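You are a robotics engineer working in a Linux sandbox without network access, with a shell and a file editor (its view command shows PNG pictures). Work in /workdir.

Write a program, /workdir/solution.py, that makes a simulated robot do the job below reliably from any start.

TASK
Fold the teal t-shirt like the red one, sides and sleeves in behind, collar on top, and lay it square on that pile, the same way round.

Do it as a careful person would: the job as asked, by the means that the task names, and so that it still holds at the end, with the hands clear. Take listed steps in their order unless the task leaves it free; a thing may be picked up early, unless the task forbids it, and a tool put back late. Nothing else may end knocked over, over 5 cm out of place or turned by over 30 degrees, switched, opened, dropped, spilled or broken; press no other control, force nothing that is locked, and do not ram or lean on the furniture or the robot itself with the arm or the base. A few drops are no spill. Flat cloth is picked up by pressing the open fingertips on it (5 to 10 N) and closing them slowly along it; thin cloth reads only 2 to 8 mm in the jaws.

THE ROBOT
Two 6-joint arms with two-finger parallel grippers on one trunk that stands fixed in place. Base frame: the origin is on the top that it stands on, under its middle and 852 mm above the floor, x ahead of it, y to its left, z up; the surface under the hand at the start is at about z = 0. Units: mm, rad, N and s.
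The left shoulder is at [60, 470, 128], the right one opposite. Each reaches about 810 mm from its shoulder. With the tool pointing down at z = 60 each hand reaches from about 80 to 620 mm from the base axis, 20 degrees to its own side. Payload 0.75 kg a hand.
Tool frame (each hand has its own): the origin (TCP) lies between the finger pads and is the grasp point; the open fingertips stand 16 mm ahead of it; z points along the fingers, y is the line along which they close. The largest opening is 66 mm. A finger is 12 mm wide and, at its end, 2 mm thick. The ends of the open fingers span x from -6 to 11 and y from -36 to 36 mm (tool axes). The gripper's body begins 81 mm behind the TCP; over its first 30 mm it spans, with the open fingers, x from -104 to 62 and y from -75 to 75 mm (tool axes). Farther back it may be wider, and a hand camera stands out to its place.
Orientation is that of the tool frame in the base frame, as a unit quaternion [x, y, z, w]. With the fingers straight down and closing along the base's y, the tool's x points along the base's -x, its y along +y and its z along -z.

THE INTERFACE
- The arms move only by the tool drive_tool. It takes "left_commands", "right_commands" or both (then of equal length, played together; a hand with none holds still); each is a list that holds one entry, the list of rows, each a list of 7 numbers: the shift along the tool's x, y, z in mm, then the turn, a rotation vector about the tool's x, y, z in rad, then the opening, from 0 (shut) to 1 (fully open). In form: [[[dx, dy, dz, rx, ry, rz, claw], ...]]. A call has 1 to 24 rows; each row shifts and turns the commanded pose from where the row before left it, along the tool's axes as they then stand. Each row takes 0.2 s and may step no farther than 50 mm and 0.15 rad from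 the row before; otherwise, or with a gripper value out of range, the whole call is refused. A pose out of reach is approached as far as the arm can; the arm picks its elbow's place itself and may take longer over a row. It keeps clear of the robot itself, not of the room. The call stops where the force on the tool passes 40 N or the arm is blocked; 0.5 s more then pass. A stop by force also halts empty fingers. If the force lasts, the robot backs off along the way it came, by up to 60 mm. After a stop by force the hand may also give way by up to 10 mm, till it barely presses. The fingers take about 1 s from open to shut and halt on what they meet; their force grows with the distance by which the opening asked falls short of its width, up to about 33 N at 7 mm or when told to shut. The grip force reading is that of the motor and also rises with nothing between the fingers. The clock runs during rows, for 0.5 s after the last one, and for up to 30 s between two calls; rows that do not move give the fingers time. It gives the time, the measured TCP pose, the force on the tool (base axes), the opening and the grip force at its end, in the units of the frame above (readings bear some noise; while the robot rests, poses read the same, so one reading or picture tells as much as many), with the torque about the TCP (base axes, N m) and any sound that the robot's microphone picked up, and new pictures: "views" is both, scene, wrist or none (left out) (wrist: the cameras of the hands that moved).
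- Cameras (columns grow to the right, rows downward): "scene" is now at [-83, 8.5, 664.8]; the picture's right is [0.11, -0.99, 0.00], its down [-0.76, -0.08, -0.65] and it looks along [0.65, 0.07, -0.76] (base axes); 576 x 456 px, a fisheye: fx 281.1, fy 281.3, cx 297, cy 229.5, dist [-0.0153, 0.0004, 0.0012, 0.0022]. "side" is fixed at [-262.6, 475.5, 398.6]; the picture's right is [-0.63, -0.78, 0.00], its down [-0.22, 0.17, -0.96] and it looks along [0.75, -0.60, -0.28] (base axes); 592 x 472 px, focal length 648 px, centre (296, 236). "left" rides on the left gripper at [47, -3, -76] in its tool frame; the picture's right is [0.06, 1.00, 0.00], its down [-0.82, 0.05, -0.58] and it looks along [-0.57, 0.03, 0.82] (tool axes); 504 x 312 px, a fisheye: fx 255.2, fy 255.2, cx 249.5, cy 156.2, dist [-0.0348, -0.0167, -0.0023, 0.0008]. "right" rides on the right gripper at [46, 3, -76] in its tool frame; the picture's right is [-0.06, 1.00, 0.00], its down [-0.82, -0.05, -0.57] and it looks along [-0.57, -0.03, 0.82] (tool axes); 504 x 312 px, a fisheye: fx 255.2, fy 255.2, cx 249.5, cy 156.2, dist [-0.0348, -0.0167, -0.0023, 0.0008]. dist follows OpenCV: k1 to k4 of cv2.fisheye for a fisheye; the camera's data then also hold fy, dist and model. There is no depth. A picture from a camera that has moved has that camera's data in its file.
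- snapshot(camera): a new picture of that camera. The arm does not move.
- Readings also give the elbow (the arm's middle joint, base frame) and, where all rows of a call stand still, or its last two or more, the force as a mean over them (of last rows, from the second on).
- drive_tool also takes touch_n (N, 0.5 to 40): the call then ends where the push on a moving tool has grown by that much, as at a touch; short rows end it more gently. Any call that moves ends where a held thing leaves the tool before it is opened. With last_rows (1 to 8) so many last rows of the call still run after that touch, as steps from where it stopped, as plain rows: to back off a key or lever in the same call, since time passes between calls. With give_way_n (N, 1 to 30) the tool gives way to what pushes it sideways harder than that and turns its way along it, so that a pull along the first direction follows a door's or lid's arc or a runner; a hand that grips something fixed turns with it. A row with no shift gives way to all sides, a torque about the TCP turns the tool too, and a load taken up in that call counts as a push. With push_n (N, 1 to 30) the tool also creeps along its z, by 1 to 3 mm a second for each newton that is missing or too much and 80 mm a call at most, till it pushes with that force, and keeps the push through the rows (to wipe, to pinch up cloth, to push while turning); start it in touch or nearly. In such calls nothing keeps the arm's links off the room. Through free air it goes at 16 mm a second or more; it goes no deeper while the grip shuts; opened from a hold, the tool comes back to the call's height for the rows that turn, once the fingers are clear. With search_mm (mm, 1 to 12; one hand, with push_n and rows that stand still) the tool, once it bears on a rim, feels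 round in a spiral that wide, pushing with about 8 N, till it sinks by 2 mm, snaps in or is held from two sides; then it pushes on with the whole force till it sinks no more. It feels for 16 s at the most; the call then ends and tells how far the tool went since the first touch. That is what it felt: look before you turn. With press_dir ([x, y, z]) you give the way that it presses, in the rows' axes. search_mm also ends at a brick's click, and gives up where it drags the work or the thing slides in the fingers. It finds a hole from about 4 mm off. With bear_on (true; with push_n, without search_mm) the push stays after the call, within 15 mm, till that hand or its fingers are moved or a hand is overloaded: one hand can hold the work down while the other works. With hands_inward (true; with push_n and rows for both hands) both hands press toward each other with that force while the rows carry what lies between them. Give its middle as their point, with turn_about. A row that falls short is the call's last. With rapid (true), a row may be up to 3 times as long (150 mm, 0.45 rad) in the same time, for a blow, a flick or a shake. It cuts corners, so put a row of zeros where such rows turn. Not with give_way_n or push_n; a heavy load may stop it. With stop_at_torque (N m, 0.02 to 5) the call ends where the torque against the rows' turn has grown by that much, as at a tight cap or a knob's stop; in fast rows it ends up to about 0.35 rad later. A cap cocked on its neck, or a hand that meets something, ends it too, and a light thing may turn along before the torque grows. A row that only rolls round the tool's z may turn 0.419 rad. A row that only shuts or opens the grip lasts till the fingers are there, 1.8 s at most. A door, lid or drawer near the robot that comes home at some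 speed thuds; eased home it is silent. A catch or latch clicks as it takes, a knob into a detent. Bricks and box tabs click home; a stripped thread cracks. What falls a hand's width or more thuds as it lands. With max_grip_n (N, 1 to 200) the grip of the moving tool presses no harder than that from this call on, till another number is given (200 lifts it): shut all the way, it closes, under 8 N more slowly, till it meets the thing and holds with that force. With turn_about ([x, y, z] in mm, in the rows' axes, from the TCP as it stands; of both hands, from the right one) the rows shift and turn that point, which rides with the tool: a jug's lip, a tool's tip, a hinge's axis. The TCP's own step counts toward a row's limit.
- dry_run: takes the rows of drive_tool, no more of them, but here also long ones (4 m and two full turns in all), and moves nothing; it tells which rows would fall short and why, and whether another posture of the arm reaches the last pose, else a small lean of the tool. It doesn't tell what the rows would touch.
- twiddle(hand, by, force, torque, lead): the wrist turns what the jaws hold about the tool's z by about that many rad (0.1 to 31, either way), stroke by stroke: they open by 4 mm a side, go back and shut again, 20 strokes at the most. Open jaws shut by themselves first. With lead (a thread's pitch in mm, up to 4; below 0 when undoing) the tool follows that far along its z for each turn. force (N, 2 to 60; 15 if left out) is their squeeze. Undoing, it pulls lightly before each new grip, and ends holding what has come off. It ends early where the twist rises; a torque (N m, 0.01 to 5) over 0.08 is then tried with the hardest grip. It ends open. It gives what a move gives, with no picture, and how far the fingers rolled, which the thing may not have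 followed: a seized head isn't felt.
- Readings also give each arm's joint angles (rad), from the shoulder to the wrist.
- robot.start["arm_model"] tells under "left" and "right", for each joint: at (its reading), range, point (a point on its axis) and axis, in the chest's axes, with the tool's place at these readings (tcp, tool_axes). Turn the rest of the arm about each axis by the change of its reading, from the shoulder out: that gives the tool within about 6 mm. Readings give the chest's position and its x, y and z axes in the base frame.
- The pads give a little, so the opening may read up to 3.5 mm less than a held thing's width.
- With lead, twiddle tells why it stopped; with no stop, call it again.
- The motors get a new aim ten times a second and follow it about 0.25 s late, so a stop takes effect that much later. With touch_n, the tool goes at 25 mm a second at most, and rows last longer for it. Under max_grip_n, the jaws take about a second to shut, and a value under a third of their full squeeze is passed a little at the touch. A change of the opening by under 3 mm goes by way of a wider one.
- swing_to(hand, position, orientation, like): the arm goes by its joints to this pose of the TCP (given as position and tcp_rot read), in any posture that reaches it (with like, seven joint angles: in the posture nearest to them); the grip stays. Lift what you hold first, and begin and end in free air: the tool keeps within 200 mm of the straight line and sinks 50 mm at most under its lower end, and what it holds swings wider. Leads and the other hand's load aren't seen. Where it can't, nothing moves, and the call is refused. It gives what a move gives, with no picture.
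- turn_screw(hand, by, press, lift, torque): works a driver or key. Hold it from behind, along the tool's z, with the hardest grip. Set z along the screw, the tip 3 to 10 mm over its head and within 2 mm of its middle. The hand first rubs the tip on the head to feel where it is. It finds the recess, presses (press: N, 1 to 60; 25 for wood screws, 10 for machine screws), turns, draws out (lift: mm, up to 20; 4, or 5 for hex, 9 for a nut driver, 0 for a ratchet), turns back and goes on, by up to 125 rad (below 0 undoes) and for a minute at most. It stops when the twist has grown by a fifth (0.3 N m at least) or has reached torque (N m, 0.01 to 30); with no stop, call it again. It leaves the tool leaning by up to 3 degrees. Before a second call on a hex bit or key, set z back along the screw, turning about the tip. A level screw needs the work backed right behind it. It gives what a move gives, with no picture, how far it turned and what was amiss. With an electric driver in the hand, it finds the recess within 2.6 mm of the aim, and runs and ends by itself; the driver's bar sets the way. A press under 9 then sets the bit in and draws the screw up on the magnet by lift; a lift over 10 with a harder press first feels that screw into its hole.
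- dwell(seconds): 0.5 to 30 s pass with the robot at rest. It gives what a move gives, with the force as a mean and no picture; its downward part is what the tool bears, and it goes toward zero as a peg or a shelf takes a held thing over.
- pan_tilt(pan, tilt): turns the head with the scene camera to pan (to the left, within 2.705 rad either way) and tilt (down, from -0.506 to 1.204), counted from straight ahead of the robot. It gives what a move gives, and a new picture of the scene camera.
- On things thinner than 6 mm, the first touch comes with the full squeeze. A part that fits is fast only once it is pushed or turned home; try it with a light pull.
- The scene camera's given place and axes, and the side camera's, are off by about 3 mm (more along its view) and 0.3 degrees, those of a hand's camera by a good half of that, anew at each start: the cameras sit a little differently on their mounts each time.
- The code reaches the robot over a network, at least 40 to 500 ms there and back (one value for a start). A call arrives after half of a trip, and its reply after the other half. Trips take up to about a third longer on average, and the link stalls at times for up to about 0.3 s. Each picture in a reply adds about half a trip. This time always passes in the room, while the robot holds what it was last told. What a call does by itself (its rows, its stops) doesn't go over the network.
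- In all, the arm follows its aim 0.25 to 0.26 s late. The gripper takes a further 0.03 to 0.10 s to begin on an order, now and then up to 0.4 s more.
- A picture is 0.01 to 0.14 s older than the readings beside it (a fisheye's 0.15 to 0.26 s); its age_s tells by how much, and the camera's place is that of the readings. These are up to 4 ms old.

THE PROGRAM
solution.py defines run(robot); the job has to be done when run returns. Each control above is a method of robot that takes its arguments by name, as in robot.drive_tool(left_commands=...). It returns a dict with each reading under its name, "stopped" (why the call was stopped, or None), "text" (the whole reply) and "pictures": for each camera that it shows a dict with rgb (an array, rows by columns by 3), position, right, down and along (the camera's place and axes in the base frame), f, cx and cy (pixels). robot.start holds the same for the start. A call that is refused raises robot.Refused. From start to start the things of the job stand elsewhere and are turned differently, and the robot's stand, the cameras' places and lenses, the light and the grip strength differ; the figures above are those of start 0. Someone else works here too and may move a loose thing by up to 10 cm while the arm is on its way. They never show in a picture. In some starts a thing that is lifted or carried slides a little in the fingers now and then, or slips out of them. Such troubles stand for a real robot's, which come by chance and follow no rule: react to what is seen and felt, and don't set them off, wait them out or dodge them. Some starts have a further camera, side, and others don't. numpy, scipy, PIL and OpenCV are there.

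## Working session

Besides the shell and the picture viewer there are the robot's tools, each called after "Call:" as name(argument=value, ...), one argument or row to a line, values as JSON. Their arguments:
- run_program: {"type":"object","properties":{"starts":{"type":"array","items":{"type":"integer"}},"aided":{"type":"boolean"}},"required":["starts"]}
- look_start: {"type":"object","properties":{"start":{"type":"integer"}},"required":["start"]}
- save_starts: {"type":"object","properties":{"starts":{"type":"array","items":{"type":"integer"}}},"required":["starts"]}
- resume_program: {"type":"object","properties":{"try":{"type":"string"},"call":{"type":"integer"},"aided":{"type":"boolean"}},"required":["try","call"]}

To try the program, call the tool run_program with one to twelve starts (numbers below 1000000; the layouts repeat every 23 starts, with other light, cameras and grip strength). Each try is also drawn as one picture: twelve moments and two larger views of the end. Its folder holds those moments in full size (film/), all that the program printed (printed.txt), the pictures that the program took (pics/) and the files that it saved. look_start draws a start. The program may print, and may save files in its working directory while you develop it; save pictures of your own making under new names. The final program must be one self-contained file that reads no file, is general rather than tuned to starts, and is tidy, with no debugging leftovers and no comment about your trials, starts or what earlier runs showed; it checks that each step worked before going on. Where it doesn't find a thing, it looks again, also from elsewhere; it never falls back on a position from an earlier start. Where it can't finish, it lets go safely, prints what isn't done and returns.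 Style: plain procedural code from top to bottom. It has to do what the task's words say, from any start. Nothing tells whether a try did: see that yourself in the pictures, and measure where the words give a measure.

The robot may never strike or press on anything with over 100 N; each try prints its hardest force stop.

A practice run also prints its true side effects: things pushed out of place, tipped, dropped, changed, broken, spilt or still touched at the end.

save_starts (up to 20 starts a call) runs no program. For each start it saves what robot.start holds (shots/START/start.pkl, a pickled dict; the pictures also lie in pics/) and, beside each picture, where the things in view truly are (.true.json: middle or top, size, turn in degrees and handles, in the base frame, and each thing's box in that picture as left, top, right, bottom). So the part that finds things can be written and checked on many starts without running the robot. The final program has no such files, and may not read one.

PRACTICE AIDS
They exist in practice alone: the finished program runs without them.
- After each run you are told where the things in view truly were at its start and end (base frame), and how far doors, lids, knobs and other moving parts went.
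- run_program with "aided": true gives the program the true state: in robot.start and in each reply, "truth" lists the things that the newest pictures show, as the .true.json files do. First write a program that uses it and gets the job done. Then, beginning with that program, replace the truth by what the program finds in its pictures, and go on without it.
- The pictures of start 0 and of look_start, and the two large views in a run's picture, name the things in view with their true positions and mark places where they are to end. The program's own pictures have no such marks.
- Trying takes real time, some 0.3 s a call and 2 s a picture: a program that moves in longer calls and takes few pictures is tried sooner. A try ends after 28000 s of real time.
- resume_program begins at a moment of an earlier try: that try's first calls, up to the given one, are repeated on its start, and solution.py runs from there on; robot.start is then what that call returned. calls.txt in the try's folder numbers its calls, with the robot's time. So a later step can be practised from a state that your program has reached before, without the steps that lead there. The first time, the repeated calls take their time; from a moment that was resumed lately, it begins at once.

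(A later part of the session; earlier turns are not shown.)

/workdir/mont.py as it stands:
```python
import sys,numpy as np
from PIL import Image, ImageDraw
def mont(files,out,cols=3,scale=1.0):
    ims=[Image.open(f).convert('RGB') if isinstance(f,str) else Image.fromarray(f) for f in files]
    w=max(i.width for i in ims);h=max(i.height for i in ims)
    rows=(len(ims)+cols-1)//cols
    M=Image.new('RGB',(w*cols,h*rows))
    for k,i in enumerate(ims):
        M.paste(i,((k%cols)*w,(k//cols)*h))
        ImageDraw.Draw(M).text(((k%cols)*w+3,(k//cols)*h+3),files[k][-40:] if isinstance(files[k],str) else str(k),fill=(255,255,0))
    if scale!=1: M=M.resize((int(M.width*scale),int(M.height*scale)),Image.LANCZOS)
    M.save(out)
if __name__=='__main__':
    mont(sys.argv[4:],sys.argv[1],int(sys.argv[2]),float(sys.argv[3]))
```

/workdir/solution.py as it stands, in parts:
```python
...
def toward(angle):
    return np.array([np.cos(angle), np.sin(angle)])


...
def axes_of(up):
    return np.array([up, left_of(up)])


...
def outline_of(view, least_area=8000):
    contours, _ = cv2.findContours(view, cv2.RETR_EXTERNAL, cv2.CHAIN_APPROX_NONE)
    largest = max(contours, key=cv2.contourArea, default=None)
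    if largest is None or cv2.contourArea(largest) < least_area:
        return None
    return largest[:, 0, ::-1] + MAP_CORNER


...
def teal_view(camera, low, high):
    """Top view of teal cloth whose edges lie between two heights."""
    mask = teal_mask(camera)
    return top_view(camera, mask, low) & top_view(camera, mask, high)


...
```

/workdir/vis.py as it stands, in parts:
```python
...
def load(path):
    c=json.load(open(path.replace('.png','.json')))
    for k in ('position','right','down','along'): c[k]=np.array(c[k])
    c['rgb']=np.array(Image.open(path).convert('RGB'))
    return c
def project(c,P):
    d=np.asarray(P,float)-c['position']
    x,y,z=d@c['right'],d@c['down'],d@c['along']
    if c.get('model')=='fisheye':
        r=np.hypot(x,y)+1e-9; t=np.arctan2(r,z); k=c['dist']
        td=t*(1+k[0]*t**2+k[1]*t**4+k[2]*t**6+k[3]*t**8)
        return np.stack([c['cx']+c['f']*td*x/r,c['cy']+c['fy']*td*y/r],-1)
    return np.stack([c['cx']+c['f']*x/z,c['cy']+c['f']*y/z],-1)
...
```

Call:
run_program(
  starts=[230,232,234,237,238,239,244,245,247,248,250,252],
)

```text
start 230: the program ran to its end; ended at 202 s after 70 calls; force stops 0; side effects: none; picture: runs/016_start230/film.png
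truly, at the start (base frame, mm): teal t-shirt middle [343.0, 68.0, 2.0], its own corners (two of the hem, then the upper outer ends) [[157.0, -106.0, 2.0], [122.0, 193.0, 3.0], [416.0, 308.0, 3.0], [470.0, -149.0, 3.0]], the middle of its top edge [522.0, 89.0, 2.0], 100% lying open; folded red t-shirt middle [209.0, -267.0, 30.0], turned -91.0 degrees; folded blue t-shirt middle [215.0, -274.0, 10.0], turned -93.0 degrees
truly, at the end (base frame, mm): teal t-shirt middle [205.0, -268.0, 53.0], its own corners (two of the hem, then the upper outer ends) [[296.0, -232.0, 50.0], [301.0, -299.0, 53.0], [189.0, -250.0, 45.0], [226.0, -311.0, 58.0]], the middle of its top edge [299.0, -271.0, 48.0], 28% lying open; folded red t-shirt middle [209.0, -267.0, 30.0], turned -91.0 degrees; folded blue t-shirt middle [215.0, -274.0, 10.0], turned -93.0 degrees
Done: the teal shirt lies folded on the pile.

start 232: the program ran to its end; ended at 212 s after 76 calls; force stops 0; side effects: none; picture: runs/016_start232/film.png
truly, at the start (base frame, mm): teal t-shirt middle [367.0, 126.0, 2.0], its own corners (two of the hem, then the upper outer ends) [[187.0, -54.0, 2.0], [141.0, 244.0, 3.0], [432.0, 369.0, 3.0], [502.0, -87.0, 3.0]], the middle of its top edge [545.0, 153.0, 2.0], 100% lying open; folded red t-shirt middle [270.0, -354.0, 30.0], turned -82.0 degrees; folded blue t-shirt middle [277.0, -356.0, 10.0], turned -85.0 degrees
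truly, at the end (base frame, mm): teal t-shirt middle [264.0, -355.0, 52.0], its own corners (two of the hem, then the upper outer ends) [[353.0, -292.0, 51.0], [361.0, -369.0, 50.0], [258.0, -351.0, 46.0], [282.0, -364.0, 48.0]], the middle of its top edge [353.0, -340.0, 47.0], 30% lying open; folded red t-shirt middle [270.0, -354.0, 30.0], turned -82.0 degrees; folded blue t-shirt middle [277.0, -356.0, 10.0], turned -85.0 degrees
Done: the teal shirt lies folded on the pile.

start 234: the program ran to its end; ended at 194 s after 76 calls; force stops 0; side effects: none; picture: runs/016_start234/film.png
truly, at the start (base frame, mm): teal t-shirt middle [270.0, 17.0, 2.0], its own corners (two of the hem, then the upper outer ends) [[61.0, -128.0, 2.0], [69.0, 173.0, 3.0], [377.0, 244.0, 3.0], [365.0, -216.0, 3.0]], the middle of its top edge [450.0, 12.0, 2.0], 100% lying open; folded red t-shirt middle [352.0, -395.0, 30.0], turned -54.0 degrees; folded blue t-shirt middle [359.0, -402.0, 10.0], turned -56.0 degrees
truly, at the end (base frame, mm): teal t-shirt middle [350.0, -404.0, 51.0], its own corners (two of the hem, then the upper outer ends) [[391.0, -304.0, 52.0], [458.0, -386.0, 51.0], [346.0, -396.0, 46.0], [386.0, -411.0, 51.0]], the middle of its top edge [424.0, -347.0, 48.0], 31% lying open; folded red t-shirt middle [352.0, -395.0, 30.0], turned -54.0 degrees; folded blue t-shirt middle [359.0, -402.0, 10.0], turned -56.0 degrees
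Done: the teal shirt lies folded on the pile.

start 237: the program ran to its end; ended at 239 s after 83 calls; force stops 0; side effects: none; picture: runs/016_start237/film.png
truly, at the start (base frame, mm): teal t-shirt middle [353.0, 40.0, 2.0], its own corners (two of the hem, then the upper outer ends) [[146.0, -108.0, 2.0], [150.0, 193.0, 3.0], [457.0, 269.0, 3.0], [451.0, -192.0, 3.0]], the middle of its top edge [533.0, 38.0, 2.0], 100% lying open; folded red t-shirt middle [290.0, -359.0, 30.0], turned -78.0 degrees; folded blue t-shirt middle [298.0, -361.0, 10.0], turned -81.0 degrees
truly, at the end (base frame, mm): teal t-shirt middle [282.0, -353.0, 53.0], its own corners (two of the hem, then the upper outer ends) [[365.0, -295.0, 51.0], [379.0, -362.0, 50.0], [276.0, -337.0, 45.0], [310.0, -367.0, 51.0]], the middle of its top edge [374.0, -330.0, 49.0], 29% lying open; folded red t-shirt middle [290.0, -359.0, 30.0], turned -78.0 degrees; folded blue t-shirt middle [298.0, -361.0, 10.0], turned -81.0 degrees
Done: the teal shirt lies folded on the pile.

start 238: the program ran to its end; ended at 237 s after 79 calls; force stops 0; side effects: none; picture: runs/016_start238/film.png
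truly, at the start (base frame, mm): teal t-shirt middle [398.0, 98.0, 2.0], its own corners (two of the hem, then the upper outer ends) [[197.0, -58.0, 2.0], [189.0, 243.0, 3.0], [493.0, 331.0, 3.0], [505.0, -129.0, 3.0]], the middle of its top edge [578.0, 103.0, 2.0], 100% lying open; folded red t-shirt middle [158.0, -220.0, 30.0], turned -83.0 degrees; folded blue t-shirt middle [165.0, -222.0, 10.0], turned -85.0 degrees
truly, at the end (base frame, mm): teal t-shirt middle [161.0, -220.0, 53.0], its own corners (two of the hem, then the upper outer ends) [[251.0, -175.0, 49.0], [254.0, -235.0, 51.0], [137.0, -241.0, 60.0], [157.0, -229.0, 52.0]], the middle of its top edge [252.0, -218.0, 49.0], 29% lying open; folded red t-shirt middle [158.0, -220.0, 30.0], turned -83.0 degrees; folded blue t-shirt middle [165.0, -222.0, 10.0], turned -85.0 degrees
Done: the teal shirt lies folded on the pile.

start 239: the program ran to its end; ended at 203 s after 72 calls; force stops 0; side effects: none; picture: runs/016_start239/film.png
truly, at the start (base frame, mm): teal t-shirt middle [374.0, 56.0, 2.0], its own corners (two of the hem, then the upper outer ends) [[166.0, -91.0, 2.0], [171.0, 210.0, 3.0], [479.0, 285.0, 3.0], [471.0, -176.0, 3.0]], the middle of its top edge [554.0, 53.0, 2.0], 100% lying open; folded red t-shirt middle [229.0, -262.0, 30.0], turned -93.0 degrees; folded blue t-shirt middle [235.0, -269.0, 10.0], turned -96.0 degrees
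truly, at the end (base frame, mm): teal t-shirt middle [227.0, -263.0, 53.0], its own corners (two of the hem, then the upper outer ends) [[325.0, -232.0, 51.0], [322.0, -295.0, 53.0], [215.0, -256.0, 46.0], [254.0, -280.0, 55.0]], the middle of its top edge [318.0, -267.0, 48.0], 27% lying open; folded red t-shirt middle [229.0, -262.0, 30.0], turned -93.0 degrees; folded blue t-shirt middle [235.0, -269.0, 10.0], turned -96.0 degrees
Done: the teal shirt lies folded on the pile.

start 244: the program ran to its end; ended at 253 s after 81 calls; force stops 0; side effects: none; picture: runs/016_start244/film.png
truly, at the start (base frame, mm): teal t-shirt middle [309.0, 66.0, 2.0], its own corners (two of the hem, then the upper outer ends) [[118.0, -102.0, 2.0], [91.0, 198.0, 3.0], [389.0, 305.0, 3.0], [430.0, -154.0, 3.0]], the middle of its top edge [488.0, 82.0, 2.0], 100% lying open; folded red t-shirt middle [135.0, -236.0, 30.0], turned -93.0 degrees; folded blue t-shirt middle [140.0, -243.0, 10.0], turned -96.0 degrees
truly, at the end (base frame, mm): teal t-shirt middle [136.0, -238.0, 52.0], its own corners (two of the hem, then the upper outer ends) [[232.0, -213.0, 50.0], [223.0, -280.0, 51.0], [133.0, -219.0, 46.0], [158.0, -268.0, 53.0]], the middle of its top edge [230.0, -249.0, 49.0], 29% lying open; folded red t-shirt middle [135.0, -236.0, 30.0], turned -93.0 degrees; folded blue t-shirt middle [140.0, -243.0, 10.0], turned -96.0 degrees
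Done: the teal shirt lies folded on the pile.

start 245: the program ran to its end; ended at 239 s after 79 calls; force stops 0; side effects: none; picture: runs/016_start245/film.png
truly, at the start (base frame, mm): teal t-shirt middle [388.0, 86.0, 2.0], its own corners (two of the hem, then the upper outer ends) [[209.0, -95.0, 2.0], [162.0, 203.0, 3.0], [452.0, 329.0, 3.0], [523.0, -126.0, 3.0]], the middle of its top edge [566.0, 114.0, 2.0], 100% lying open; folded red t-shirt middle [195.0, -242.0, 30.0], turned -106.0 degrees; folded blue t-shirt middle [196.0, -251.0, 10.0], turned -109.0 degrees
truly, at the end (base frame, mm): teal t-shirt middle [198.0, -245.0, 52.0], its own corners (two of the hem, then the upper outer ends) [[297.0, -246.0, 50.0], [270.0, -312.0, 51.0], [198.0, -238.0, 46.0], [214.0, -269.0, 51.0]], the middle of its top edge [285.0, -276.0, 48.0], 29% lying open; folded red t-shirt middle [195.0, -242.0, 30.0], turned -106.0 degrees; folded blue t-shirt middle [196.0, -251.0, 10.0], turned -109.0 degrees
Done: the teal shirt lies folded on the pile.

start 247: the program ran to its end; ended at 187 s after 72 calls; force stops 0; side effects: none; picture: runs/016_start247/film.png
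truly, at the start (base frame, mm): teal t-shirt middle [321.0, 111.0, 2.0], its own corners (two of the hem, then the upper outer ends) [[91.0, 2.0, 2.0], [148.0, 298.0, 3.0], [464.0, 318.0, 3.0], [376.0, -134.0, 3.0]], the middle of its top edge [498.0, 77.0, 2.0], 100% lying open; folded red t-shirt middle [359.0, -322.0, 30.0], turned -71.0 degrees; folded blue t-shirt middle [367.0, -322.0, 10.0], turned -73.0 degrees
truly, at the end (base frame, mm): teal t-shirt middle [353.0, -317.0, 54.0], its own corners (two of the hem, then the upper outer ends) [[432.0, -252.0, 57.0], [456.0, -311.0, 51.0], [330.0, -348.0, 49.0], [374.0, -318.0, 46.0]], the middle of its top edge [433.0, -277.0, 49.0], 28% lying open; folded red t-shirt middle [359.0, -322.0, 30.0], turned -71.0 degrees; folded blue t-shirt middle [367.0, -322.0, 10.0], turned -73.0 degrees
Done: the teal shirt lies folded on the pile.

start 248: the program ran to its end; ended at 206 s after 72 calls; force stops 0; side effects: none; picture: runs/016_start248/film.png
truly, at the start (base frame, mm): teal t-shirt middle [341.0, 74.0, 2.0], its own corners (two of the hem, then the upper outer ends) [[124.0, -60.0, 2.0], [149.0, 240.0, 3.0], [460.0, 295.0, 3.0], [423.0, -164.0, 3.0]], the middle of its top edge [520.0, 59.0, 2.0], 100% lying open; folded red t-shirt middle [256.0, -281.0, 30.0], turned -80.0 degrees; folded blue t-shirt middle [264.0, -283.0, 10.0], turned -83.0 degrees
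truly, at the end (base frame, mm): teal t-shirt middle [253.0, -282.0, 53.0], its own corners (two of the hem, then the upper outer ends) [[335.0, -233.0, 51.0], [349.0, -300.0, 50.0], [242.0, -267.0, 46.0], [272.0, -298.0, 51.0]], the middle of its top edge [346.0, -263.0, 48.0], 28% lying open; folded red t-shirt middle [256.0, -281.0, 30.0], turned -80.0 degrees; folded blue t-shirt middle [264.0, -283.0, 10.0], turned -83.0 degrees
Done: the teal shirt lies folded on the pile.

start 250: the program ran to its end; ended at 203 s after 76 calls; force stops 0; side effects: none; picture: runs/016_start250/film.png
truly, at the start (base frame, mm): teal t-shirt middle [282.0, 57.0, 2.0], its own corners (two of the hem, then the upper outer ends) [[95.0, -117.0, 2.0], [61.0, 183.0, 3.0], [356.0, 297.0, 3.0], [409.0, -161.0, 3.0]], the middle of its top edge [461.0, 77.0, 2.0], 100% lying open; folded red t-shirt middle [272.0, -400.0, 30.0], turned -101.0 degrees; folded blue t-shirt middle [275.0, -408.0, 10.0], turned -103.0 degrees
truly, at the end (base frame, mm): teal t-shirt middle [265.0, -400.0, 52.0], its own corners (two of the hem, then the upper outer ends) [[367.0, -372.0, 50.0], [352.0, -451.0, 51.0], [256.0, -393.0, 45.0], [301.0, -418.0, 56.0]], the middle of its top edge [355.0, -416.0, 48.0], 29% lying open; folded red t-shirt middle [272.0, -400.0, 30.0], turned -101.0 degrees; folded blue t-shirt middle [275.0, -408.0, 10.0], turned -103.0 degrees
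Done: the teal shirt lies folded on the pile.

start 252: the program ran to its end; ended at 225 s after 80 calls; force stops 0; side effects: none; picture: runs/016_start252/film.png
truly, at the start (base frame, mm): teal t-shirt middle [353.0, 91.0, 2.0], its own corners (two of the hem, then the upper outer ends) [[145.0, -56.0, 2.0], [151.0, 245.0, 3.0], [458.0, 319.0, 3.0], [450.0, -141.0, 3.0]], the middle of its top edge [533.0, 87.0, 2.0], 100% lying open; folded red t-shirt middle [253.0, -286.0, 30.0], turned -60.0 degrees; folded blue t-shirt middle [260.0, -289.0, 10.0], turned -63.0 degrees
truly, at the end (base frame, mm): teal t-shirt middle [248.0, -282.0, 54.0], its own corners (two of the hem, then the upper outer ends) [[303.0, -206.0, 48.0], [337.0, -258.0, 51.0], [239.0, -294.0, 46.0], [261.0, -280.0, 45.0]], the middle of its top edge [332.0, -235.0, 47.0], 29% lying open; folded red t-shirt middle [253.0, -286.0, 30.0], turned -60.0 degrees; folded blue t-shirt middle [260.0, -289.0, 10.0], turned -63.0 degrees
Done: the teal shirt lies folded on the pile.
```

```bash
cd /workdir; cp solution.py solution_016.py; cat > judge.py <<'E'
import sys,glob,json,numpy as np,cv2
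from vis import load
from mont import mont
import solution_016 as S
ims=[]
for r in sys.argv[1:]:
  for d in sorted(glob.glob(f'runs/{r}_*')):
    n=int(d.split('start')[1]);T=json.load(open(f'shots/{n%23}/pics/000_scene.true.json'));T=T if isinstance(T,list) else T['things']
    R=[t for t in T if 'red' in t['name']][0];u=S.toward(np.radians(R['yaw']+90));c0=np.array(R['centre'][:2])
    cam=load(sorted(glob.glob(d+'/pics/*_scene.png'))[-1])
    for k in ('position','right','down','along'): cam[k]=np.array(cam[k])
    s=1.25;N=375;a,b=np.mgrid[0:N,0:N];al=(N/2-a)/s;le=(N/2-b)/s
    def warp(img,z):
        P=np.dstack([c0[0]+u[0]*al-u[1]*le,c0[1]+u[1]*al+u[0]*le,np.full_like(al,z)]);x,y=S.project(cam,P)
        return cv2.remap(img,x.astype(np.float32),y.astype(np.float32),cv2.INTER_CUBIC)
    im=warp(cam['rgb'],56);im=np.clip(im*(215/np.percentile(im[...,1],90)),0,255).astype(np.uint8)
    o=S.outline_of(S.teal_view(cam,48,66));L=(o-c0)@S.axes_of(u).T
    e=np.r_[L.max(0),-L.min(0)]-[99.5,90,99.5,90]
    (cx,cy),(w,h),ang=cv2.minAreaRect(L.astype(np.float32))
    if abs(ang)>45: w,h,ang=h,w,ang-90*np.sign(ang)
    for g,col in ((0,(255,255,255)),(25,(255,0,0)),(-25,(255,0,0))):
        cv2.rectangle(im,(int(N/2-(90+g)*s),int(N/2-(99.5+g)*s)),(int(N/2+(90+g)*s),int(N/2+(99.5+g)*s)),col,1)
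    cv2.putText(im,d[5:],(25,12),0,.45,(0,0,0));ims.append(im)
    print(d[5:],'edges far,left,near,right',e.round().astype(int),'size',round(w),'x',round(h),'turn',round(ang))
print(R)
mont(ims,'m1.png',4)
E
python3 judge.py 016
```

```text
016_start230 edges far,left,near,right [  2   1 -19   2] size 180 x 183 turn 1
016_start232 edges far,left,near,right [ -5   5 -18  13] size 177 x 195 turn 2
016_start234 edges far,left,near,right [-2  1 -9 18] size 185 x 199 turn 2
016_start237 edges far,left,near,right [-6 12 -4 -2] size 185 x 186 turn 4
016_start238 edges far,left,near,right [  1   2 -15   7] size 178 x 189 turn -3
016_start239 edges far,left,near,right [ -1  -2 -23   1] size 174 x 177 turn 2
016_start244 edges far,left,near,right [  6  -4 -18   8] size 184 x 181 turn -2
016_start245 edges far,left,near,right [  3   4 -20   2] size 181 x 186 turn 0
016_start247 edges far,left,near,right [-5  8 -9 -8] size 175 x 176 turn 6
016_start248 edges far,left,near,right [ -6   3 -13  -5] size 176 x 175 turn 2
016_start250 edges far,left,near,right [ -2   4 -16   0] size 172 x 184 turn 5
016_start252 edges far,left,near,right [-3 10 -7 -6] size 181 x 183 turn 4
{'name': 'folded red t-shirt', 'centre': [253.0, -286.0, 30.0], 'size': [180.0, 199.0, 20.0], 'yaw': -60.0, 'tilt': 0, 'foot_top_z': [20.0, 41.0], 'box': [441, 253, 510, 333]}
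```

View /workdir/m1.png

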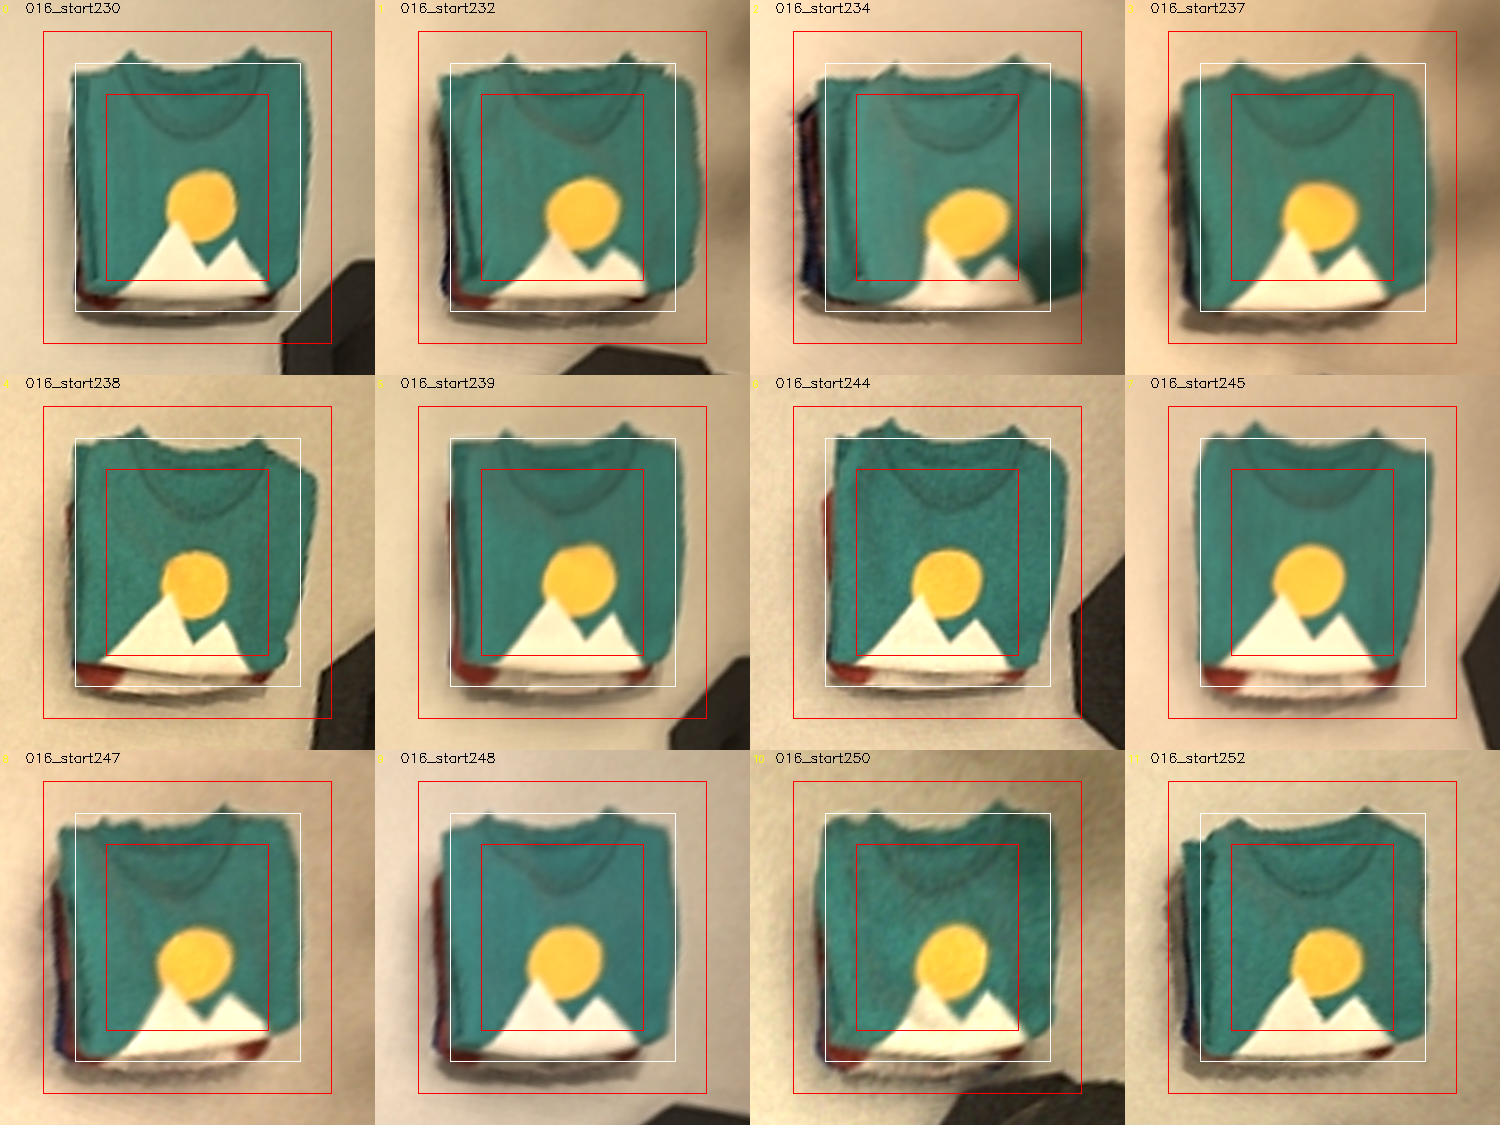

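```bash
cd /workdir && cat > an11.py <<'E'
import sys,glob,numpy as np
for r in sys.argv[1:]:
  for d in sorted(glob.glob(f'runs/{r}_*')):
    out=[]
    for l in open(d+'/log.txt'):
        if l.startswith('TRUTH'):
            t=eval(l[6:]);c=np.array(t['own_corners']);out.append(str(round(np.linalg.norm(c[0,:2]-c[1,:2]))))
        if l.startswith('SAVED'): out.append(l.split()[1])
        if l.startswith('strip'): out.append(str([a+b for a,b in eval(l[l.index('['):])]))
    print(d[5:].ljust(13),' '.join(out))
E
python3 an11.py 013 015
```

```text
013_start0    301 301 178 178 60 60 s1 [162, 168, 165, 167, 164] 67 s2 67 72 74 74 s3 c2 77 s4
013_start1    302 302 181 184 63 63 69 87 s1 [177, 184, 179, 169, 164] 90 s2 90 91 90 90 s3 c2 83 s4
013_start15   302 302 181 181 69 69 69 82 s1 [180, 178, 165, 159, 153] 79 s2 79 79 76 76 s3 c2 71 s4
013_start19   302 302 171 174 55 55 s1 [167, 171, 167, 167, 165] 59 s2 59 61 61 61 s3 c2 65 s4
013_start2    302 302 301 183 185 70 70 95 s1 [183, 189, 185, 181, 179] 101 s2 101 103 102 102 s3 c2 103 s4
013_start22   301 301 175 178 68 68 69 81 s1 [178, 184, 184, 180, 178] 81 s2 81 81 81 81 s3 c2 89 s4
013_start3    301 301 177 179 57 57 75 75 s1 [178, 179, 173, 170, 170] 75 s2 75 74 68 68 s3 c2 70 s4
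013_start4    301 301 300 184 188 80 80 s1 [176, 180, 173, 169, 166] 93 s2 93 95 97 97 s3 c2 99 s4
013_start5    302 302 185 189 80 80 s1 [167, 169, 163, 161, 156] 82 s2 82 82 81 81 s3 c2 83 s4
013_start6    301 301 180 179 67 67 s1 [166, 168, 165, 164, 159] 75 s2 75 78 78 78 s3 c2 74 s4
013_start7    301 301 300 185 189 73 73 100 s1 [187, 189, 185, 182, 179] 105 s2 105 107 89 89 s3 c2 100 s4
013_start9    301 301 182 184 65 65 s1 [165, 169, 168, 170, 169] 68 s2 68 69 68 68 s3 c2 66 s4
015_start102  301 301 302 186 182 60 63 s1 [166, 168, 160, 156, 154] 65 s2 65 64 67 s3 68 68 s4
015_start103  301 301 169 175 47 51 s1 [165, 166, 166, 165, 166] 56 s2 56 58 58 s3 62 62 s4
015_start105  301 301 301 185 183 57 60 s1 [166, 169, 165, 164, 167] 64 s2 64 63 67 s3 64 64 s4
015_start108  301 301 299 184 188 75 s1 [172, 179, 177, 169, 167] 88 s2 88 96 94 s3 100 100 s4
015_start111  302 302 176 182 54 s1 [164, 163, 158, 154, 153] 61 s2 61 65 61 s3 66 66 s4
015_start112  302 302 300 176 181 50 s1 [159, 167, 168, 166, 168] 56 s2 56 59 61 s3 64 64 s4
015_start113  301 301 300 174 176 57 57 s1 [168, 168, 162, 159, 155] 64 s2 64 65 66 s3 64 64 s4
015_start12   302 302 301 174 176 55 58 s1 [166, 166, 164, 162, 163] 60 s2 60 61 62 s3 62 62 s4
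015_start93   302 302 173 179 52 s1 [161, 162, 161, 161, 160] 62 s2 62 64 69 s3 68 68 s4
015_start95   301 301 177 177 56 56 s1 [167, 169, 162, 161, 161] 63 s2 63 64 60 s3 66 66 s4
015_start97   302 302 176 180 65 s1 [169, 167, 166, 165, 162] 74 s2 74 77 75 s3 75 75 s4
015_start98   301 301 173 178 58 s1 [164, 172, 171, 171, 172] 66 s2 66 69 66 s3 69 69 s4
```

```bash
cd /workdir && ls && cmp solution.py solution_016.py && wc -l solution.py && cat final.sh build.sh
```

```text
an1.py
an10.py
an11.py
an2.py
an3.py
an4.py
an5.py
an6.py
an7.py
an8.py
an9.py
base.py
base_015.py
build.sh
cal.py
cal2.py
core.py
core_v1.py
dev.py
e1.py
e2.py
e3.py
e4.py
e5.py
e6.py
e7.py
e8.py
e9.py
fake.py
fake2.py
final.sh
judge.py
kin.py
lib.py
lib0.py
m1.png
m2.png
mont.py
o.png
pics
runs
scenes.py
shots
show.sh
sides.py
solution.py
solution_016.py
st1.py
stages.py
start0
tail.py
task.py
task_013.py
task_015.py
tp.py
var
vis.py
widths.py
897 solution.py
#!/bin/bash
cd /workdir; cat base.py task.py | grep -v '# DEV$' > solution.py
grep -n 'V\[\|dev_' solution.py; python3 -m pyflakes solution.py 2>/dev/null; awk 'length>120{print "long",FNR}' solution.py; wc solution.py
for n in "$@"; do python3 fake2.py $n 2>&1 | tail -4 | tr '\n' ' '; done
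#!/bin/bash
cd /workdir; cat base.py task.py dev.py tail.py > solution.py
for n in "$@"; do python3 fake2.py $n 2>&1 | tail -4 | tr '\n' ' '; done; rm -rf var; mkdir var
```

```bash
cd /workdir && sed -n 1,470p solution.py
```

```text
"""Folds the teal t-shirt like the red one and lays it on that pile.

The shirt lies face down. Its sides are folded onto its back and the collar half is laid over the hem half.
The packet is then turned round on the table and drawn onto the pile by one corner.
Every step looks first, acts only if there is still something to do, and is repeated till the look shows it done.
"""
import cv2
import numpy as np
from scipy.interpolate import CubicHermiteSpline
from scipy.optimize import least_squares
from scipy.spatial import cKDTree
from scipy.spatial.transform import Rotation

HANDS = ("left", "right")
SIDE = {"left": 1, "right": -1}
OTHER = {"left": "right", "right": "left"}
JOINTS = [0, 1, 3, 4, 5, 6]
JOINT_STIFFNESS = np.array([43, 265, 227, 30, 37, 10]) * 1000.0  # N mm per rad
SHOULDER_LAG = 0.027  # rad by which a rising shoulder stays behind its aim
WRIST_TO_TIP = 216.0
LINK = 303.0
FULL_REACH = 594.0
LONG_REACH = 582.0
EASY_REACH = 572.0
LEAST_REACH = 140.0
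STEEPEST_UPPER_ARM = 1.75
FULL_OPEN = 66.0
EMPTY_JAWS = 1.0
TIP = np.array([2.0, 0.0, 16.0])
UP = np.array([0.0, 0.0, 1.0])

HEAD_POSITIONS = [(0.0, 1.05), (-0.4, 0.95), (0.4, 0.95), (0.0, 0.8), (0.0, 1.05)]
MAP_CORNER = np.array([-100.0, -650.0])
MAP_SIZE = (800, 1250)

PILE_TOP = 41.0
PILE_RIM = 28.0  # height at which the top shirt of the pile is widest
FOLD_ALLOWANCE = 6.0  # cloth taken up by the bend of a fold
TOW_HEIGHT = 150.0  # high enough that the packet does not push the pile along
TOW_AXLE = 27.0  # a towed packet pivots about a point this far behind its middle
TOW_SKEW = 0.035  # rad by which it trails off its diagonal
TOW_STRETCH = 10.0
TOLERANCE = 25.0
ROUNDS = 16  # looks that one step may take

arms = {}
seen = {}
shirt = {}


class Trouble(Exception):
    """The job cannot go on."""


class Mishap(Trouble):
    """A move has failed, but can be made again after a new look."""


# ---------------------------------------------------------------- geometry

def unit(vector):
    return np.asarray(vector, float) / max(np.linalg.norm(vector), 1e-9)


def at_most(vector, length):
    return unit(vector) * min(np.linalg.norm(vector), length)


def left_of(direction):
    return np.array([-direction[1], direction[0]])


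def heading(direction):
    return float(np.arctan2(direction[1], direction[0]))


def toward(angle):
    return np.array([np.cos(angle), np.sin(angle)])


def wrap(angle, period=2 * np.pi):
    return (angle + period / 2) % period - period / 2


def turned(vector, angle):
    return vector * np.cos(angle) + left_of(vector) * np.sin(angle)


def axes_of(up):
    return np.array([up, left_of(up)])


def turn_matrix(rotation_vector):
    return cv2.Rodrigues(np.array(rotation_vector, float))[0]


def pose(place, height, yaw, opening, lean=(0.0, 0.0), press=0.0):
    """Fingertip x, y, z, yaw, lean of the fingers toward x and y, opening (mm), downward push (N)."""
    return np.array([place[0], place[1], height, yaw, lean[0], lean[1], opening, press], float)


def tool_frame(hand_pose):
    axes = (turn_matrix([hand_pose[5], -hand_pose[4], 0]) @ turn_matrix(UP * hand_pose[3])
            @ np.diag([-1.0, 1.0, -1.0]))
    return hand_pose[:3] - axes @ TIP, axes


# ---------------------------------------------------------------- arms

def forward(hand, angles):
    """TCP place, tool axes and Jacobian for six joint angles."""
    model = arms[hand]["model"]
    turn, shift, axes, points = np.eye(3), arms[hand]["chest"], [], []
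    for angle, joint in zip(angles, JOINTS):
        axis, point = unit(model["axis"][joint]), np.array(model["point"][joint])
        axes.append(turn @ axis)
        points.append(turn @ point + shift)
        step = turn_matrix(axis * (angle - model["at"][joint]))
        shift = shift + turn @ (point - step @ point)
        turn = turn @ step
    place = turn @ model["tcp"] + shift
    jacobian = np.vstack([np.cross(axes, place - np.array(points)).T, np.transpose(axes)])
    return place, turn @ arms[hand]["tool_axes"], jacobian


def inverse(hand, place, axes, angles):
    for _ in range(30):
        now_place, now_axes, jacobian = forward(hand, angles)
        error = np.r_[place - now_place, Rotation.from_matrix(axes @ now_axes.T).as_rotvec()]
        if np.abs(error[:3]).max() < 0.05 and np.abs(error[3:]).max() < 5e-4:
            return angles
        step = np.linalg.lstsq(jacobian, error, rcond=None)[0]
        angles = angles + step * min(1.0, 0.3 / np.abs(step).max())
    raise Trouble(f"the {hand} hand cannot reach {place.round()}")


def set_up(robot):
    start = robot.start
    for hand in HANDS:
        model, chest = start["arm_model"][hand], np.array(start["chest position"])
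        place = np.array(start[hand + "_position"])
        axes = Rotation.from_quat(start[hand + "_tcp_rot"]).as_matrix()
        tip = place + axes @ TIP
        arms[hand] = {
            "model": model, "chest": chest, "shoulder": chest + model["point"][1],
            "tool_axes": Rotation.from_matrix(np.transpose(model["tool_axes"])).as_matrix(),
            "offsets": np.zeros(9), "angles": np.array(model["at"])[JOINTS],
            "aim": (place, axes), "lead": 0.0, "unsure": False, "reply": start,
            "pose": pose(tip, tip[2], heading(-axes[:, 0]), start[hand + "_width"])}


def true_frame(hand, reply, offsets=None):
    offsets = arms[hand]["offsets"] if offsets is None else offsets
    place, axes, _ = forward(hand, np.array(reply[hand + "_joint angles"])[JOINTS] + offsets[:6])
    return place + offsets[6:], axes


def fingertips(hand):
    place, axes = true_frame(hand, arms[hand]["reply"])
    return place + axes @ TIP


def width(hand):
    return arms[hand]["reply"][hand + "_width"]


def distance_from(hand, place):
    return np.linalg.norm(place - (arms[hand]["shoulder"] + arms[hand]["offsets"][6:])[:2])


def rows_for(hand, poses):
    """drive_tool rows through the poses, and the arm's state after them."""
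    arm = arms[hand]
    angles, lead, (last_place, last_axes), rows = arm["angles"], arm["lead"], arm["aim"], []
    for hand_pose in poses:
        place, axes = tool_frame(hand_pose)
        before, angles = angles, inverse(hand, place - arm["offsets"][6:], axes, angles)
        levers = forward(hand, angles)[2][2]
        most = 0.0 if hand_pose[7] > 0 else SHOULDER_LAG * (levers[1] / 550) ** 2
        lead = np.clip(lead + np.clip(3 * (before[1] - angles[1]), -0.015, 0.015), 0.0, max(most, lead - 0.015, 0.0))
        aim = angles - arm["offsets"][:6] - hand_pose[7] * levers / JOINT_STIFFNESS
        aim[1] -= lead
        place, axes, _ = forward(hand, aim)
        shift = at_most(last_axes.T @ (place - last_place), 49.0)
        turn = at_most(Rotation.from_matrix(last_axes.T @ axes).as_rotvec(), 0.148)
        rows.append(np.r_[shift, turn, np.clip(hand_pose[6] / FULL_OPEN, 0, 1)].tolist())
        last_place, last_axes = last_place + last_axes @ shift, last_axes @ turn_matrix(turn)
    return rows, {"angles": angles, "lead": lead, "aim": (last_place, last_axes), "pose": poses[-1]}


def aim_as_read(hand):
    reply = arms[hand]["reply"]
    arms[hand]["aim"] = np.array(reply[hand + "_position"]), Rotation.from_quat(reply[hand + "_tcp_rot"]).as_matrix()
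    arms[hand]["lead"] = 0.0


def tracks_for(paths, step, turn, grip):
    """The paths cut into short steps, the same number for each hand."""
    tracks = {hand: [arms[hand]["pose"]] for hand in paths}
    for goals in zip(*paths.values()):
        goals = [in_reach(hand, goal, limit=FULL_REACH) for hand, goal in zip(paths, goals)]
        gaps = [goal - tracks[hand][-1] for hand, goal in zip(paths, goals)]
        count = int(np.ceil(max(max((np.linalg.norm(gap[:3]) + abs(gap[7])) / step, np.linalg.norm(gap[3:6]) / turn,
                                    abs(gap[6]) / grip, 1) for gap in gaps)))
        for hand, goal in zip(paths, goals):
            tracks[hand] += list(np.linspace(tracks[hand][-1], goal, count + 1)[1:])
    return {hand: [in_reach(hand, stop, limit=FULL_REACH) for stop in track[1:]] for hand, track in tracks.items()}


def progress(paths):
    """Index of the poses that the hands are nearest to."""
    return int(np.argmin(sum(np.linalg.norm(np.array(path)[:, :3] - fingertips(hand), axis=1)
                             for hand, path in paths.items())))


def move(robot, paths, step=38.0, turn=0.12, grip=20.0, rest=0, views="none", holding=False, tries=3):
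    """Takes one hand or both through their lists of poses, in step with each other."""
    tracks = {hand: track + track[-1:] * rest for hand, track in tracks_for(paths, step, turn, grip).items()}
    length = max(map(len, tracks.values()))
    for first in range(0, length, 24):
        parts = {hand: track[first:first + 24] for hand, track in tracks.items()}
        plans = {hand: rows_for(hand, part) for hand, part in parts.items()}
        reply = robot.drive_tool(views=views if first + 24 >= length else "none",
                                 **{hand + "_commands": [plan[0]] for hand, plan in plans.items()})
        for hand in HANDS:
            arms[hand].update(plans[hand][1] if hand in plans else {}, reply=reply)
        held_up = reply["stopped"] or any(np.linalg.norm(fingertips(hand) - parts[hand][-1][:3]) > 45 for hand in paths)
        if held_up:
            done = first + progress(parts)
            for hand in paths:
                aim_as_read(hand)
                arms[hand].update(unsure=True, pose=np.r_[fingertips(hand), tracks[hand][done][3:7], 0.0])
        if holding and min(map(width, paths)) < EMPTY_JAWS:
            raise Mishap("the cloth has slipped out of the fingers")
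        if held_up and tries == 1:
            raise Trouble(f"an arm is held up ({reply['stopped']})")
        if held_up:
            return move(robot, {hand: track[done:] for hand, track in tracks.items()}, min(step, 20), turn, grip,
                        0, views, holding, tries - 1)
    return reply


def in_reach(hand, hand_pose, way=None, limit=EASY_REACH):
    """The pose, clear of the arm's foot and leant so that the arm neither overstretches nor swings out behind."""
    shoulder, new = arms[hand]["shoulder"] + arms[hand]["offsets"][6:], hand_pose.copy()
    outward = unit(new[:2] - shoulder[:2])
    new[:2] += outward * max(0.0, LEAST_REACH - distance_from(hand, new[:2]))
    for _ in range(100):
        wrist = new[:3] - WRIST_TO_TIP * tool_frame(new)[1][:, 2] - shoulder
        distance = np.linalg.norm(wrist)
        if distance > limit:
            new[4:6] += 0.01 * (outward if way is None else way)
        elif np.arcsin(wrist[2] / distance) + np.arccos(distance / (2 * LINK)) > STEEPEST_UPPER_ARM:
            new[4:6] -= 0.01 * outward
        else:
            return new
    raise Trouble(f"the {hand} hand cannot reach {hand_pose[:3].round()}")


def changed(hand, shift=(0.0, 0.0), height=None, opening=None, press=0.0):
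    """The hand's present pose with a few things changed."""
    new = arms[hand]["pose"].copy()
    new[:2] += shift
    new[2] = new[2] if height is None else height
    new[6] = new[6] if opening is None else opening
    new[7] = press
    return new


# ---------------------------------------------------------------- seeing

def distortion(camera, angle):
    return 1 + sum(k * angle ** (2 * n + 2) for n, k in enumerate(camera["dist"]))


def project(camera, points):
    offset = points - camera["position"]
    x, y, z = (offset @ camera[axis] for axis in ("right", "down", "along"))
    radius = np.hypot(x, y) + 1e-9
    angle = np.arctan2(radius, z)
    scale = angle * distortion(camera, angle) / radius
    return camera["cx"] + camera["f"] * x * scale, camera["cy"] + camera["fy"] * y * scale


def rays(camera, pixels):
    x = (pixels[:, 0] - camera["cx"]) / camera["f"]
    y = (pixels[:, 1] - camera["cy"]) / camera["fy"]
    angle = radius = np.hypot(x, y) + 1e-9
    for _ in range(10):
        angle = radius / distortion(camera, angle)
    local = np.c_[x * np.sin(angle) / radius, y * np.sin(angle) / radius, np.cos(angle)]
    return local @ np.array([camera["right"], camera["down"], camera["along"]])


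def on_plane(origin, directions, height):
    return origin[:2] + directions[:, :2] * (height - origin[2]) / np.minimum(directions[:, 2:], -0.05)


def balanced(camera):
    """Red, green and blue of a picture, each relative to the bright table top."""
    image = cv2.GaussianBlur(camera["rgb"].astype(np.float32), (0, 0), 0.8)
    red, green = image[..., 0], image[..., 1]
    plain = image[(red > 0.85 * green) & (red < 1.5 * green) & (green > 60)]
    if len(plain) < 200:
        return cv2.split(image / 180)
    return cv2.split(image / np.median(plain[plain[:, 1] >= np.median(plain[:, 1])], axis=0))


def teal_mask(camera):
    red, green, blue = balanced(camera)
    mask = ((green - red) / (green + red + 0.1) > 0.11) & (blue < 1.6 * green)
    return cv2.morphologyEx(mask.astype(np.uint8), cv2.MORPH_OPEN, np.ones((3, 3)))


def top_view(camera, mask, height):
    """A picture's mask laid on a level plane: one cell per mm, rows along x, columns along y."""
    x, y = np.mgrid[0:MAP_SIZE[0]:5, 0:MAP_SIZE[1]:5] + 2.0
    grid = np.dstack([x + MAP_CORNER[0], y + MAP_CORNER[1], np.full_like(x, height)])
    columns, rows = (cv2.resize(part.astype(np.float32), MAP_SIZE[::-1]) for part in project(camera, grid))
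    return (cv2.remap(mask * 255, columns, rows, cv2.INTER_LINEAR) > 127).astype(np.uint8)


def outline_of(view, least_area=8000):
    contours, _ = cv2.findContours(view, cv2.RETR_EXTERNAL, cv2.CHAIN_APPROX_NONE)
    largest = max(contours, key=cv2.contourArea, default=None)
    if largest is None or cv2.contourArea(largest) < least_area:
        return None
    return largest[:, 0, ::-1] + MAP_CORNER


def edge_pixels(camera):
    """Pixels where the teal cloth borders on the table."""
    mask = cv2.morphologyEx(teal_mask(camera), cv2.MORPH_OPEN, np.ones((5, 5)))
    table = ((balanced(camera)[0] > 0.42) & (mask == 0)).astype(np.uint8)
    border = cv2.morphologyEx(mask, cv2.MORPH_GRADIENT, np.ones((3, 3)))
    return np.argwhere(border & cv2.dilate(table, np.ones((5, 5))))[:, ::-1]


def hand_camera(hand, reply, offsets=None):
    """A hand's picture with its camera put where the calibrated arm has it."""
    camera = dict(reply["pictures"][hand])
    place, axes = true_frame(hand, reply, offsets)
    turn = axes @ Rotation.from_quat(reply[hand + "_tcp_rot"]).as_matrix().T
    camera["position"] = place + turn @ (camera["position"] - np.array(reply[hand + "_position"]))
    for axis in ("right", "down", "along"):
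        camera[axis] = turn @ camera[axis]
    return camera


def outline_misses(offsets, hand, sights, tree):
    misses = []
    for reply, pixels in sights:
        camera = hand_camera(hand, reply, offsets)
        directions = rays(camera, pixels)
        weight = np.minimum(1, 300 * directions[:, 2] ** 2 / reply["pictures"][hand]["position"][2])
        miss = tree.query(on_plane(camera["position"], directions, 3.0))[0] * weight
        misses.append(np.sqrt(np.log1p((miss / 3) ** 2)))
    return np.r_[np.concatenate(misses), np.degrees(offsets[:6]) * [1, 1, 1, 0.3, 0.3, 0.3], offsets[6:] * 0.2]


def fit_offsets(hand, replies, outline):
    sights = [(reply, edge_pixels(reply["pictures"][hand])[::9]) for reply in replies]
    fit = least_squares(outline_misses, np.zeros(9), x_scale=[0.01] * 6 + [4.0] * 3, max_nfev=40,
                        args=(hand, sights, cKDTree(outline)))
    return fit.x, float(np.median(fit.fun))


def red_mask(camera):
    red, green, _ = balanced(camera)
    return ((red - green) / (red + green + 0.15) > 0.19).astype(np.uint8)


def teal_view(camera, low, high):
    """Top view of teal cloth whose edges lie between two heights."""
    mask = teal_mask(camera)
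    return top_view(camera, mask, low) & top_view(camera, mask, high)


def red_view(camera):
    return cv2.morphologyEx(top_view(camera, red_mask(camera), PILE_RIM), cv2.MORPH_OPEN, np.ones((5, 5)))


def cells_of(outline):
    return np.round(outline - MAP_CORNER)[:, ::-1].astype(np.int32)


def filled(outline):
    return cv2.fillPoly(np.zeros(MAP_SIZE, np.uint8), [cells_of(outline)], 1)


def middle_of(outline):
    return np.argwhere(filled(outline)).mean(axis=0) + MAP_CORNER


def hull_of(outline):
    return outline_of(filled(cv2.convexHull(cells_of(outline))[:, 0, ::-1] + MAP_CORNER))


def crossing(outline, origin, direction, band=4.0):
    """How far along direction from origin the outline is last crossed."""
    offset = outline - origin
    near = np.abs(offset @ left_of(direction)) < band
    if not near.any():
        raise Mishap("the shirt does not have the shape that it should")
    along = offset[near] @ direction
    return float(np.mean(along[along > along.max() - 2 * band]))


def overhang(view, outline, directions):
    """How far the thing in the view reaches past its former outline in each direction."""
    _, labels = cv2.connectedComponents(cv2.morphologyEx(view, cv2.MORPH_OPEN, np.ones((7, 7))))
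    points = np.argwhere(np.isin(labels, np.unique(labels[filled(outline) > 0])) & (labels > 0)) + MAP_CORNER
    return (np.vstack([points, outline]) @ directions.T).max(axis=0) - (outline @ directions.T).max(axis=0)


# ---------------------------------------------------------------- finding the things

def side_lines(outline, middle, up):
    """Centre line, direction and mean width given by the two sides of a folded shirt."""
    for _ in range(2):
        across, stations = left_of(up), np.linspace(-50, 50, 11)
        left = np.array([crossing(outline, middle + up * station, across) for station in stations])
        right = np.array([crossing(outline, middle + up * station, -across) for station in stations])
        slope, shift = np.polyfit(stations, (left - right) / 2, 1)
        middle, up = middle + across * shift, unit(up + across * slope)
    return middle, up, np.mean(left + right)


def folded_shape(outline, up):
    """Middle, direction to the collar and size of a folded shirt, given that direction roughly."""
    middle, up, breadth = side_lines(outline, middle_of(outline), up)
    stations = np.linspace(-50, 50, 11)
    end = [crossing(outline, middle + left_of(up) * station, -up) for station in stations]
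    up = unit(up + left_of(up) * np.polyfit(stations, end, 1)[0] / 2)
    length = ((outline - middle) @ up).max() + np.mean(end)
    return {"middle": middle + up * (length / 2 - np.mean(end)), "up": up, "width": breadth, "length": length,
            "outline": outline}


def find_pile(camera):
    """The folded red shirt; its collar is at the end whose corners slope away."""
    contours, _ = cv2.findContours(red_view(camera), cv2.RETR_EXTERNAL, cv2.CHAIN_APPROX_NONE)
    for contour in sorted(contours, key=cv2.contourArea, reverse=True):
        corners = cv2.boxPoints(cv2.minAreaRect(contour))[:, ::-1] + MAP_CORNER
        sides = np.linalg.norm(corners[1:3] - corners[:2], axis=1)
        if sides.min() > 140 and sides.max() < 260 and cv2.contourArea(contour) > 0.55 * sides.prod():
            outline = hull_of(contour[:, 0, ::-1] + MAP_CORNER)
            gaps = cKDTree(outline).query(corners)[0]
            end = int(np.argmax(gaps + np.roll(gaps, 1)))
            return folded_shape(outline, unit(corners[end] + corners[end - 1] - 2 * corners.mean(axis=0)))
    return None


def follow_pile(camera):
    """The partly hidden pile, shifted by as much as red shows outside its outline."""
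    pile = seen["pile"]
    directions = np.vstack([axes_of(pile["up"]), -axes_of(pile["up"])])
    shift = overhang(red_view(camera), pile["outline"], directions) @ directions
    return dict(pile, middle=pile["middle"] + shift, outline=pile["outline"] + shift)


def find_packet(outline):
    """The folded teal shirt; its white print leaves a notch in the outline at the end away from the collar."""
    hull = hull_of(outline)
    notch = outline_of(cv2.erode(filled(hull) & (1 - filled(outline)), np.ones((9, 9))), 400)
    if notch is None:
        raise Mishap("the front of the shirt does not show on top")
    rough = heading(middle_of(hull) - middle_of(notch))
    corners = cv2.boxPoints(cv2.minAreaRect(cells_of(hull)))[:, ::-1]
    return folded_shape(hull, toward(rough + wrap(heading(corners[1] - corners[0]) - rough, np.pi / 2)))
```

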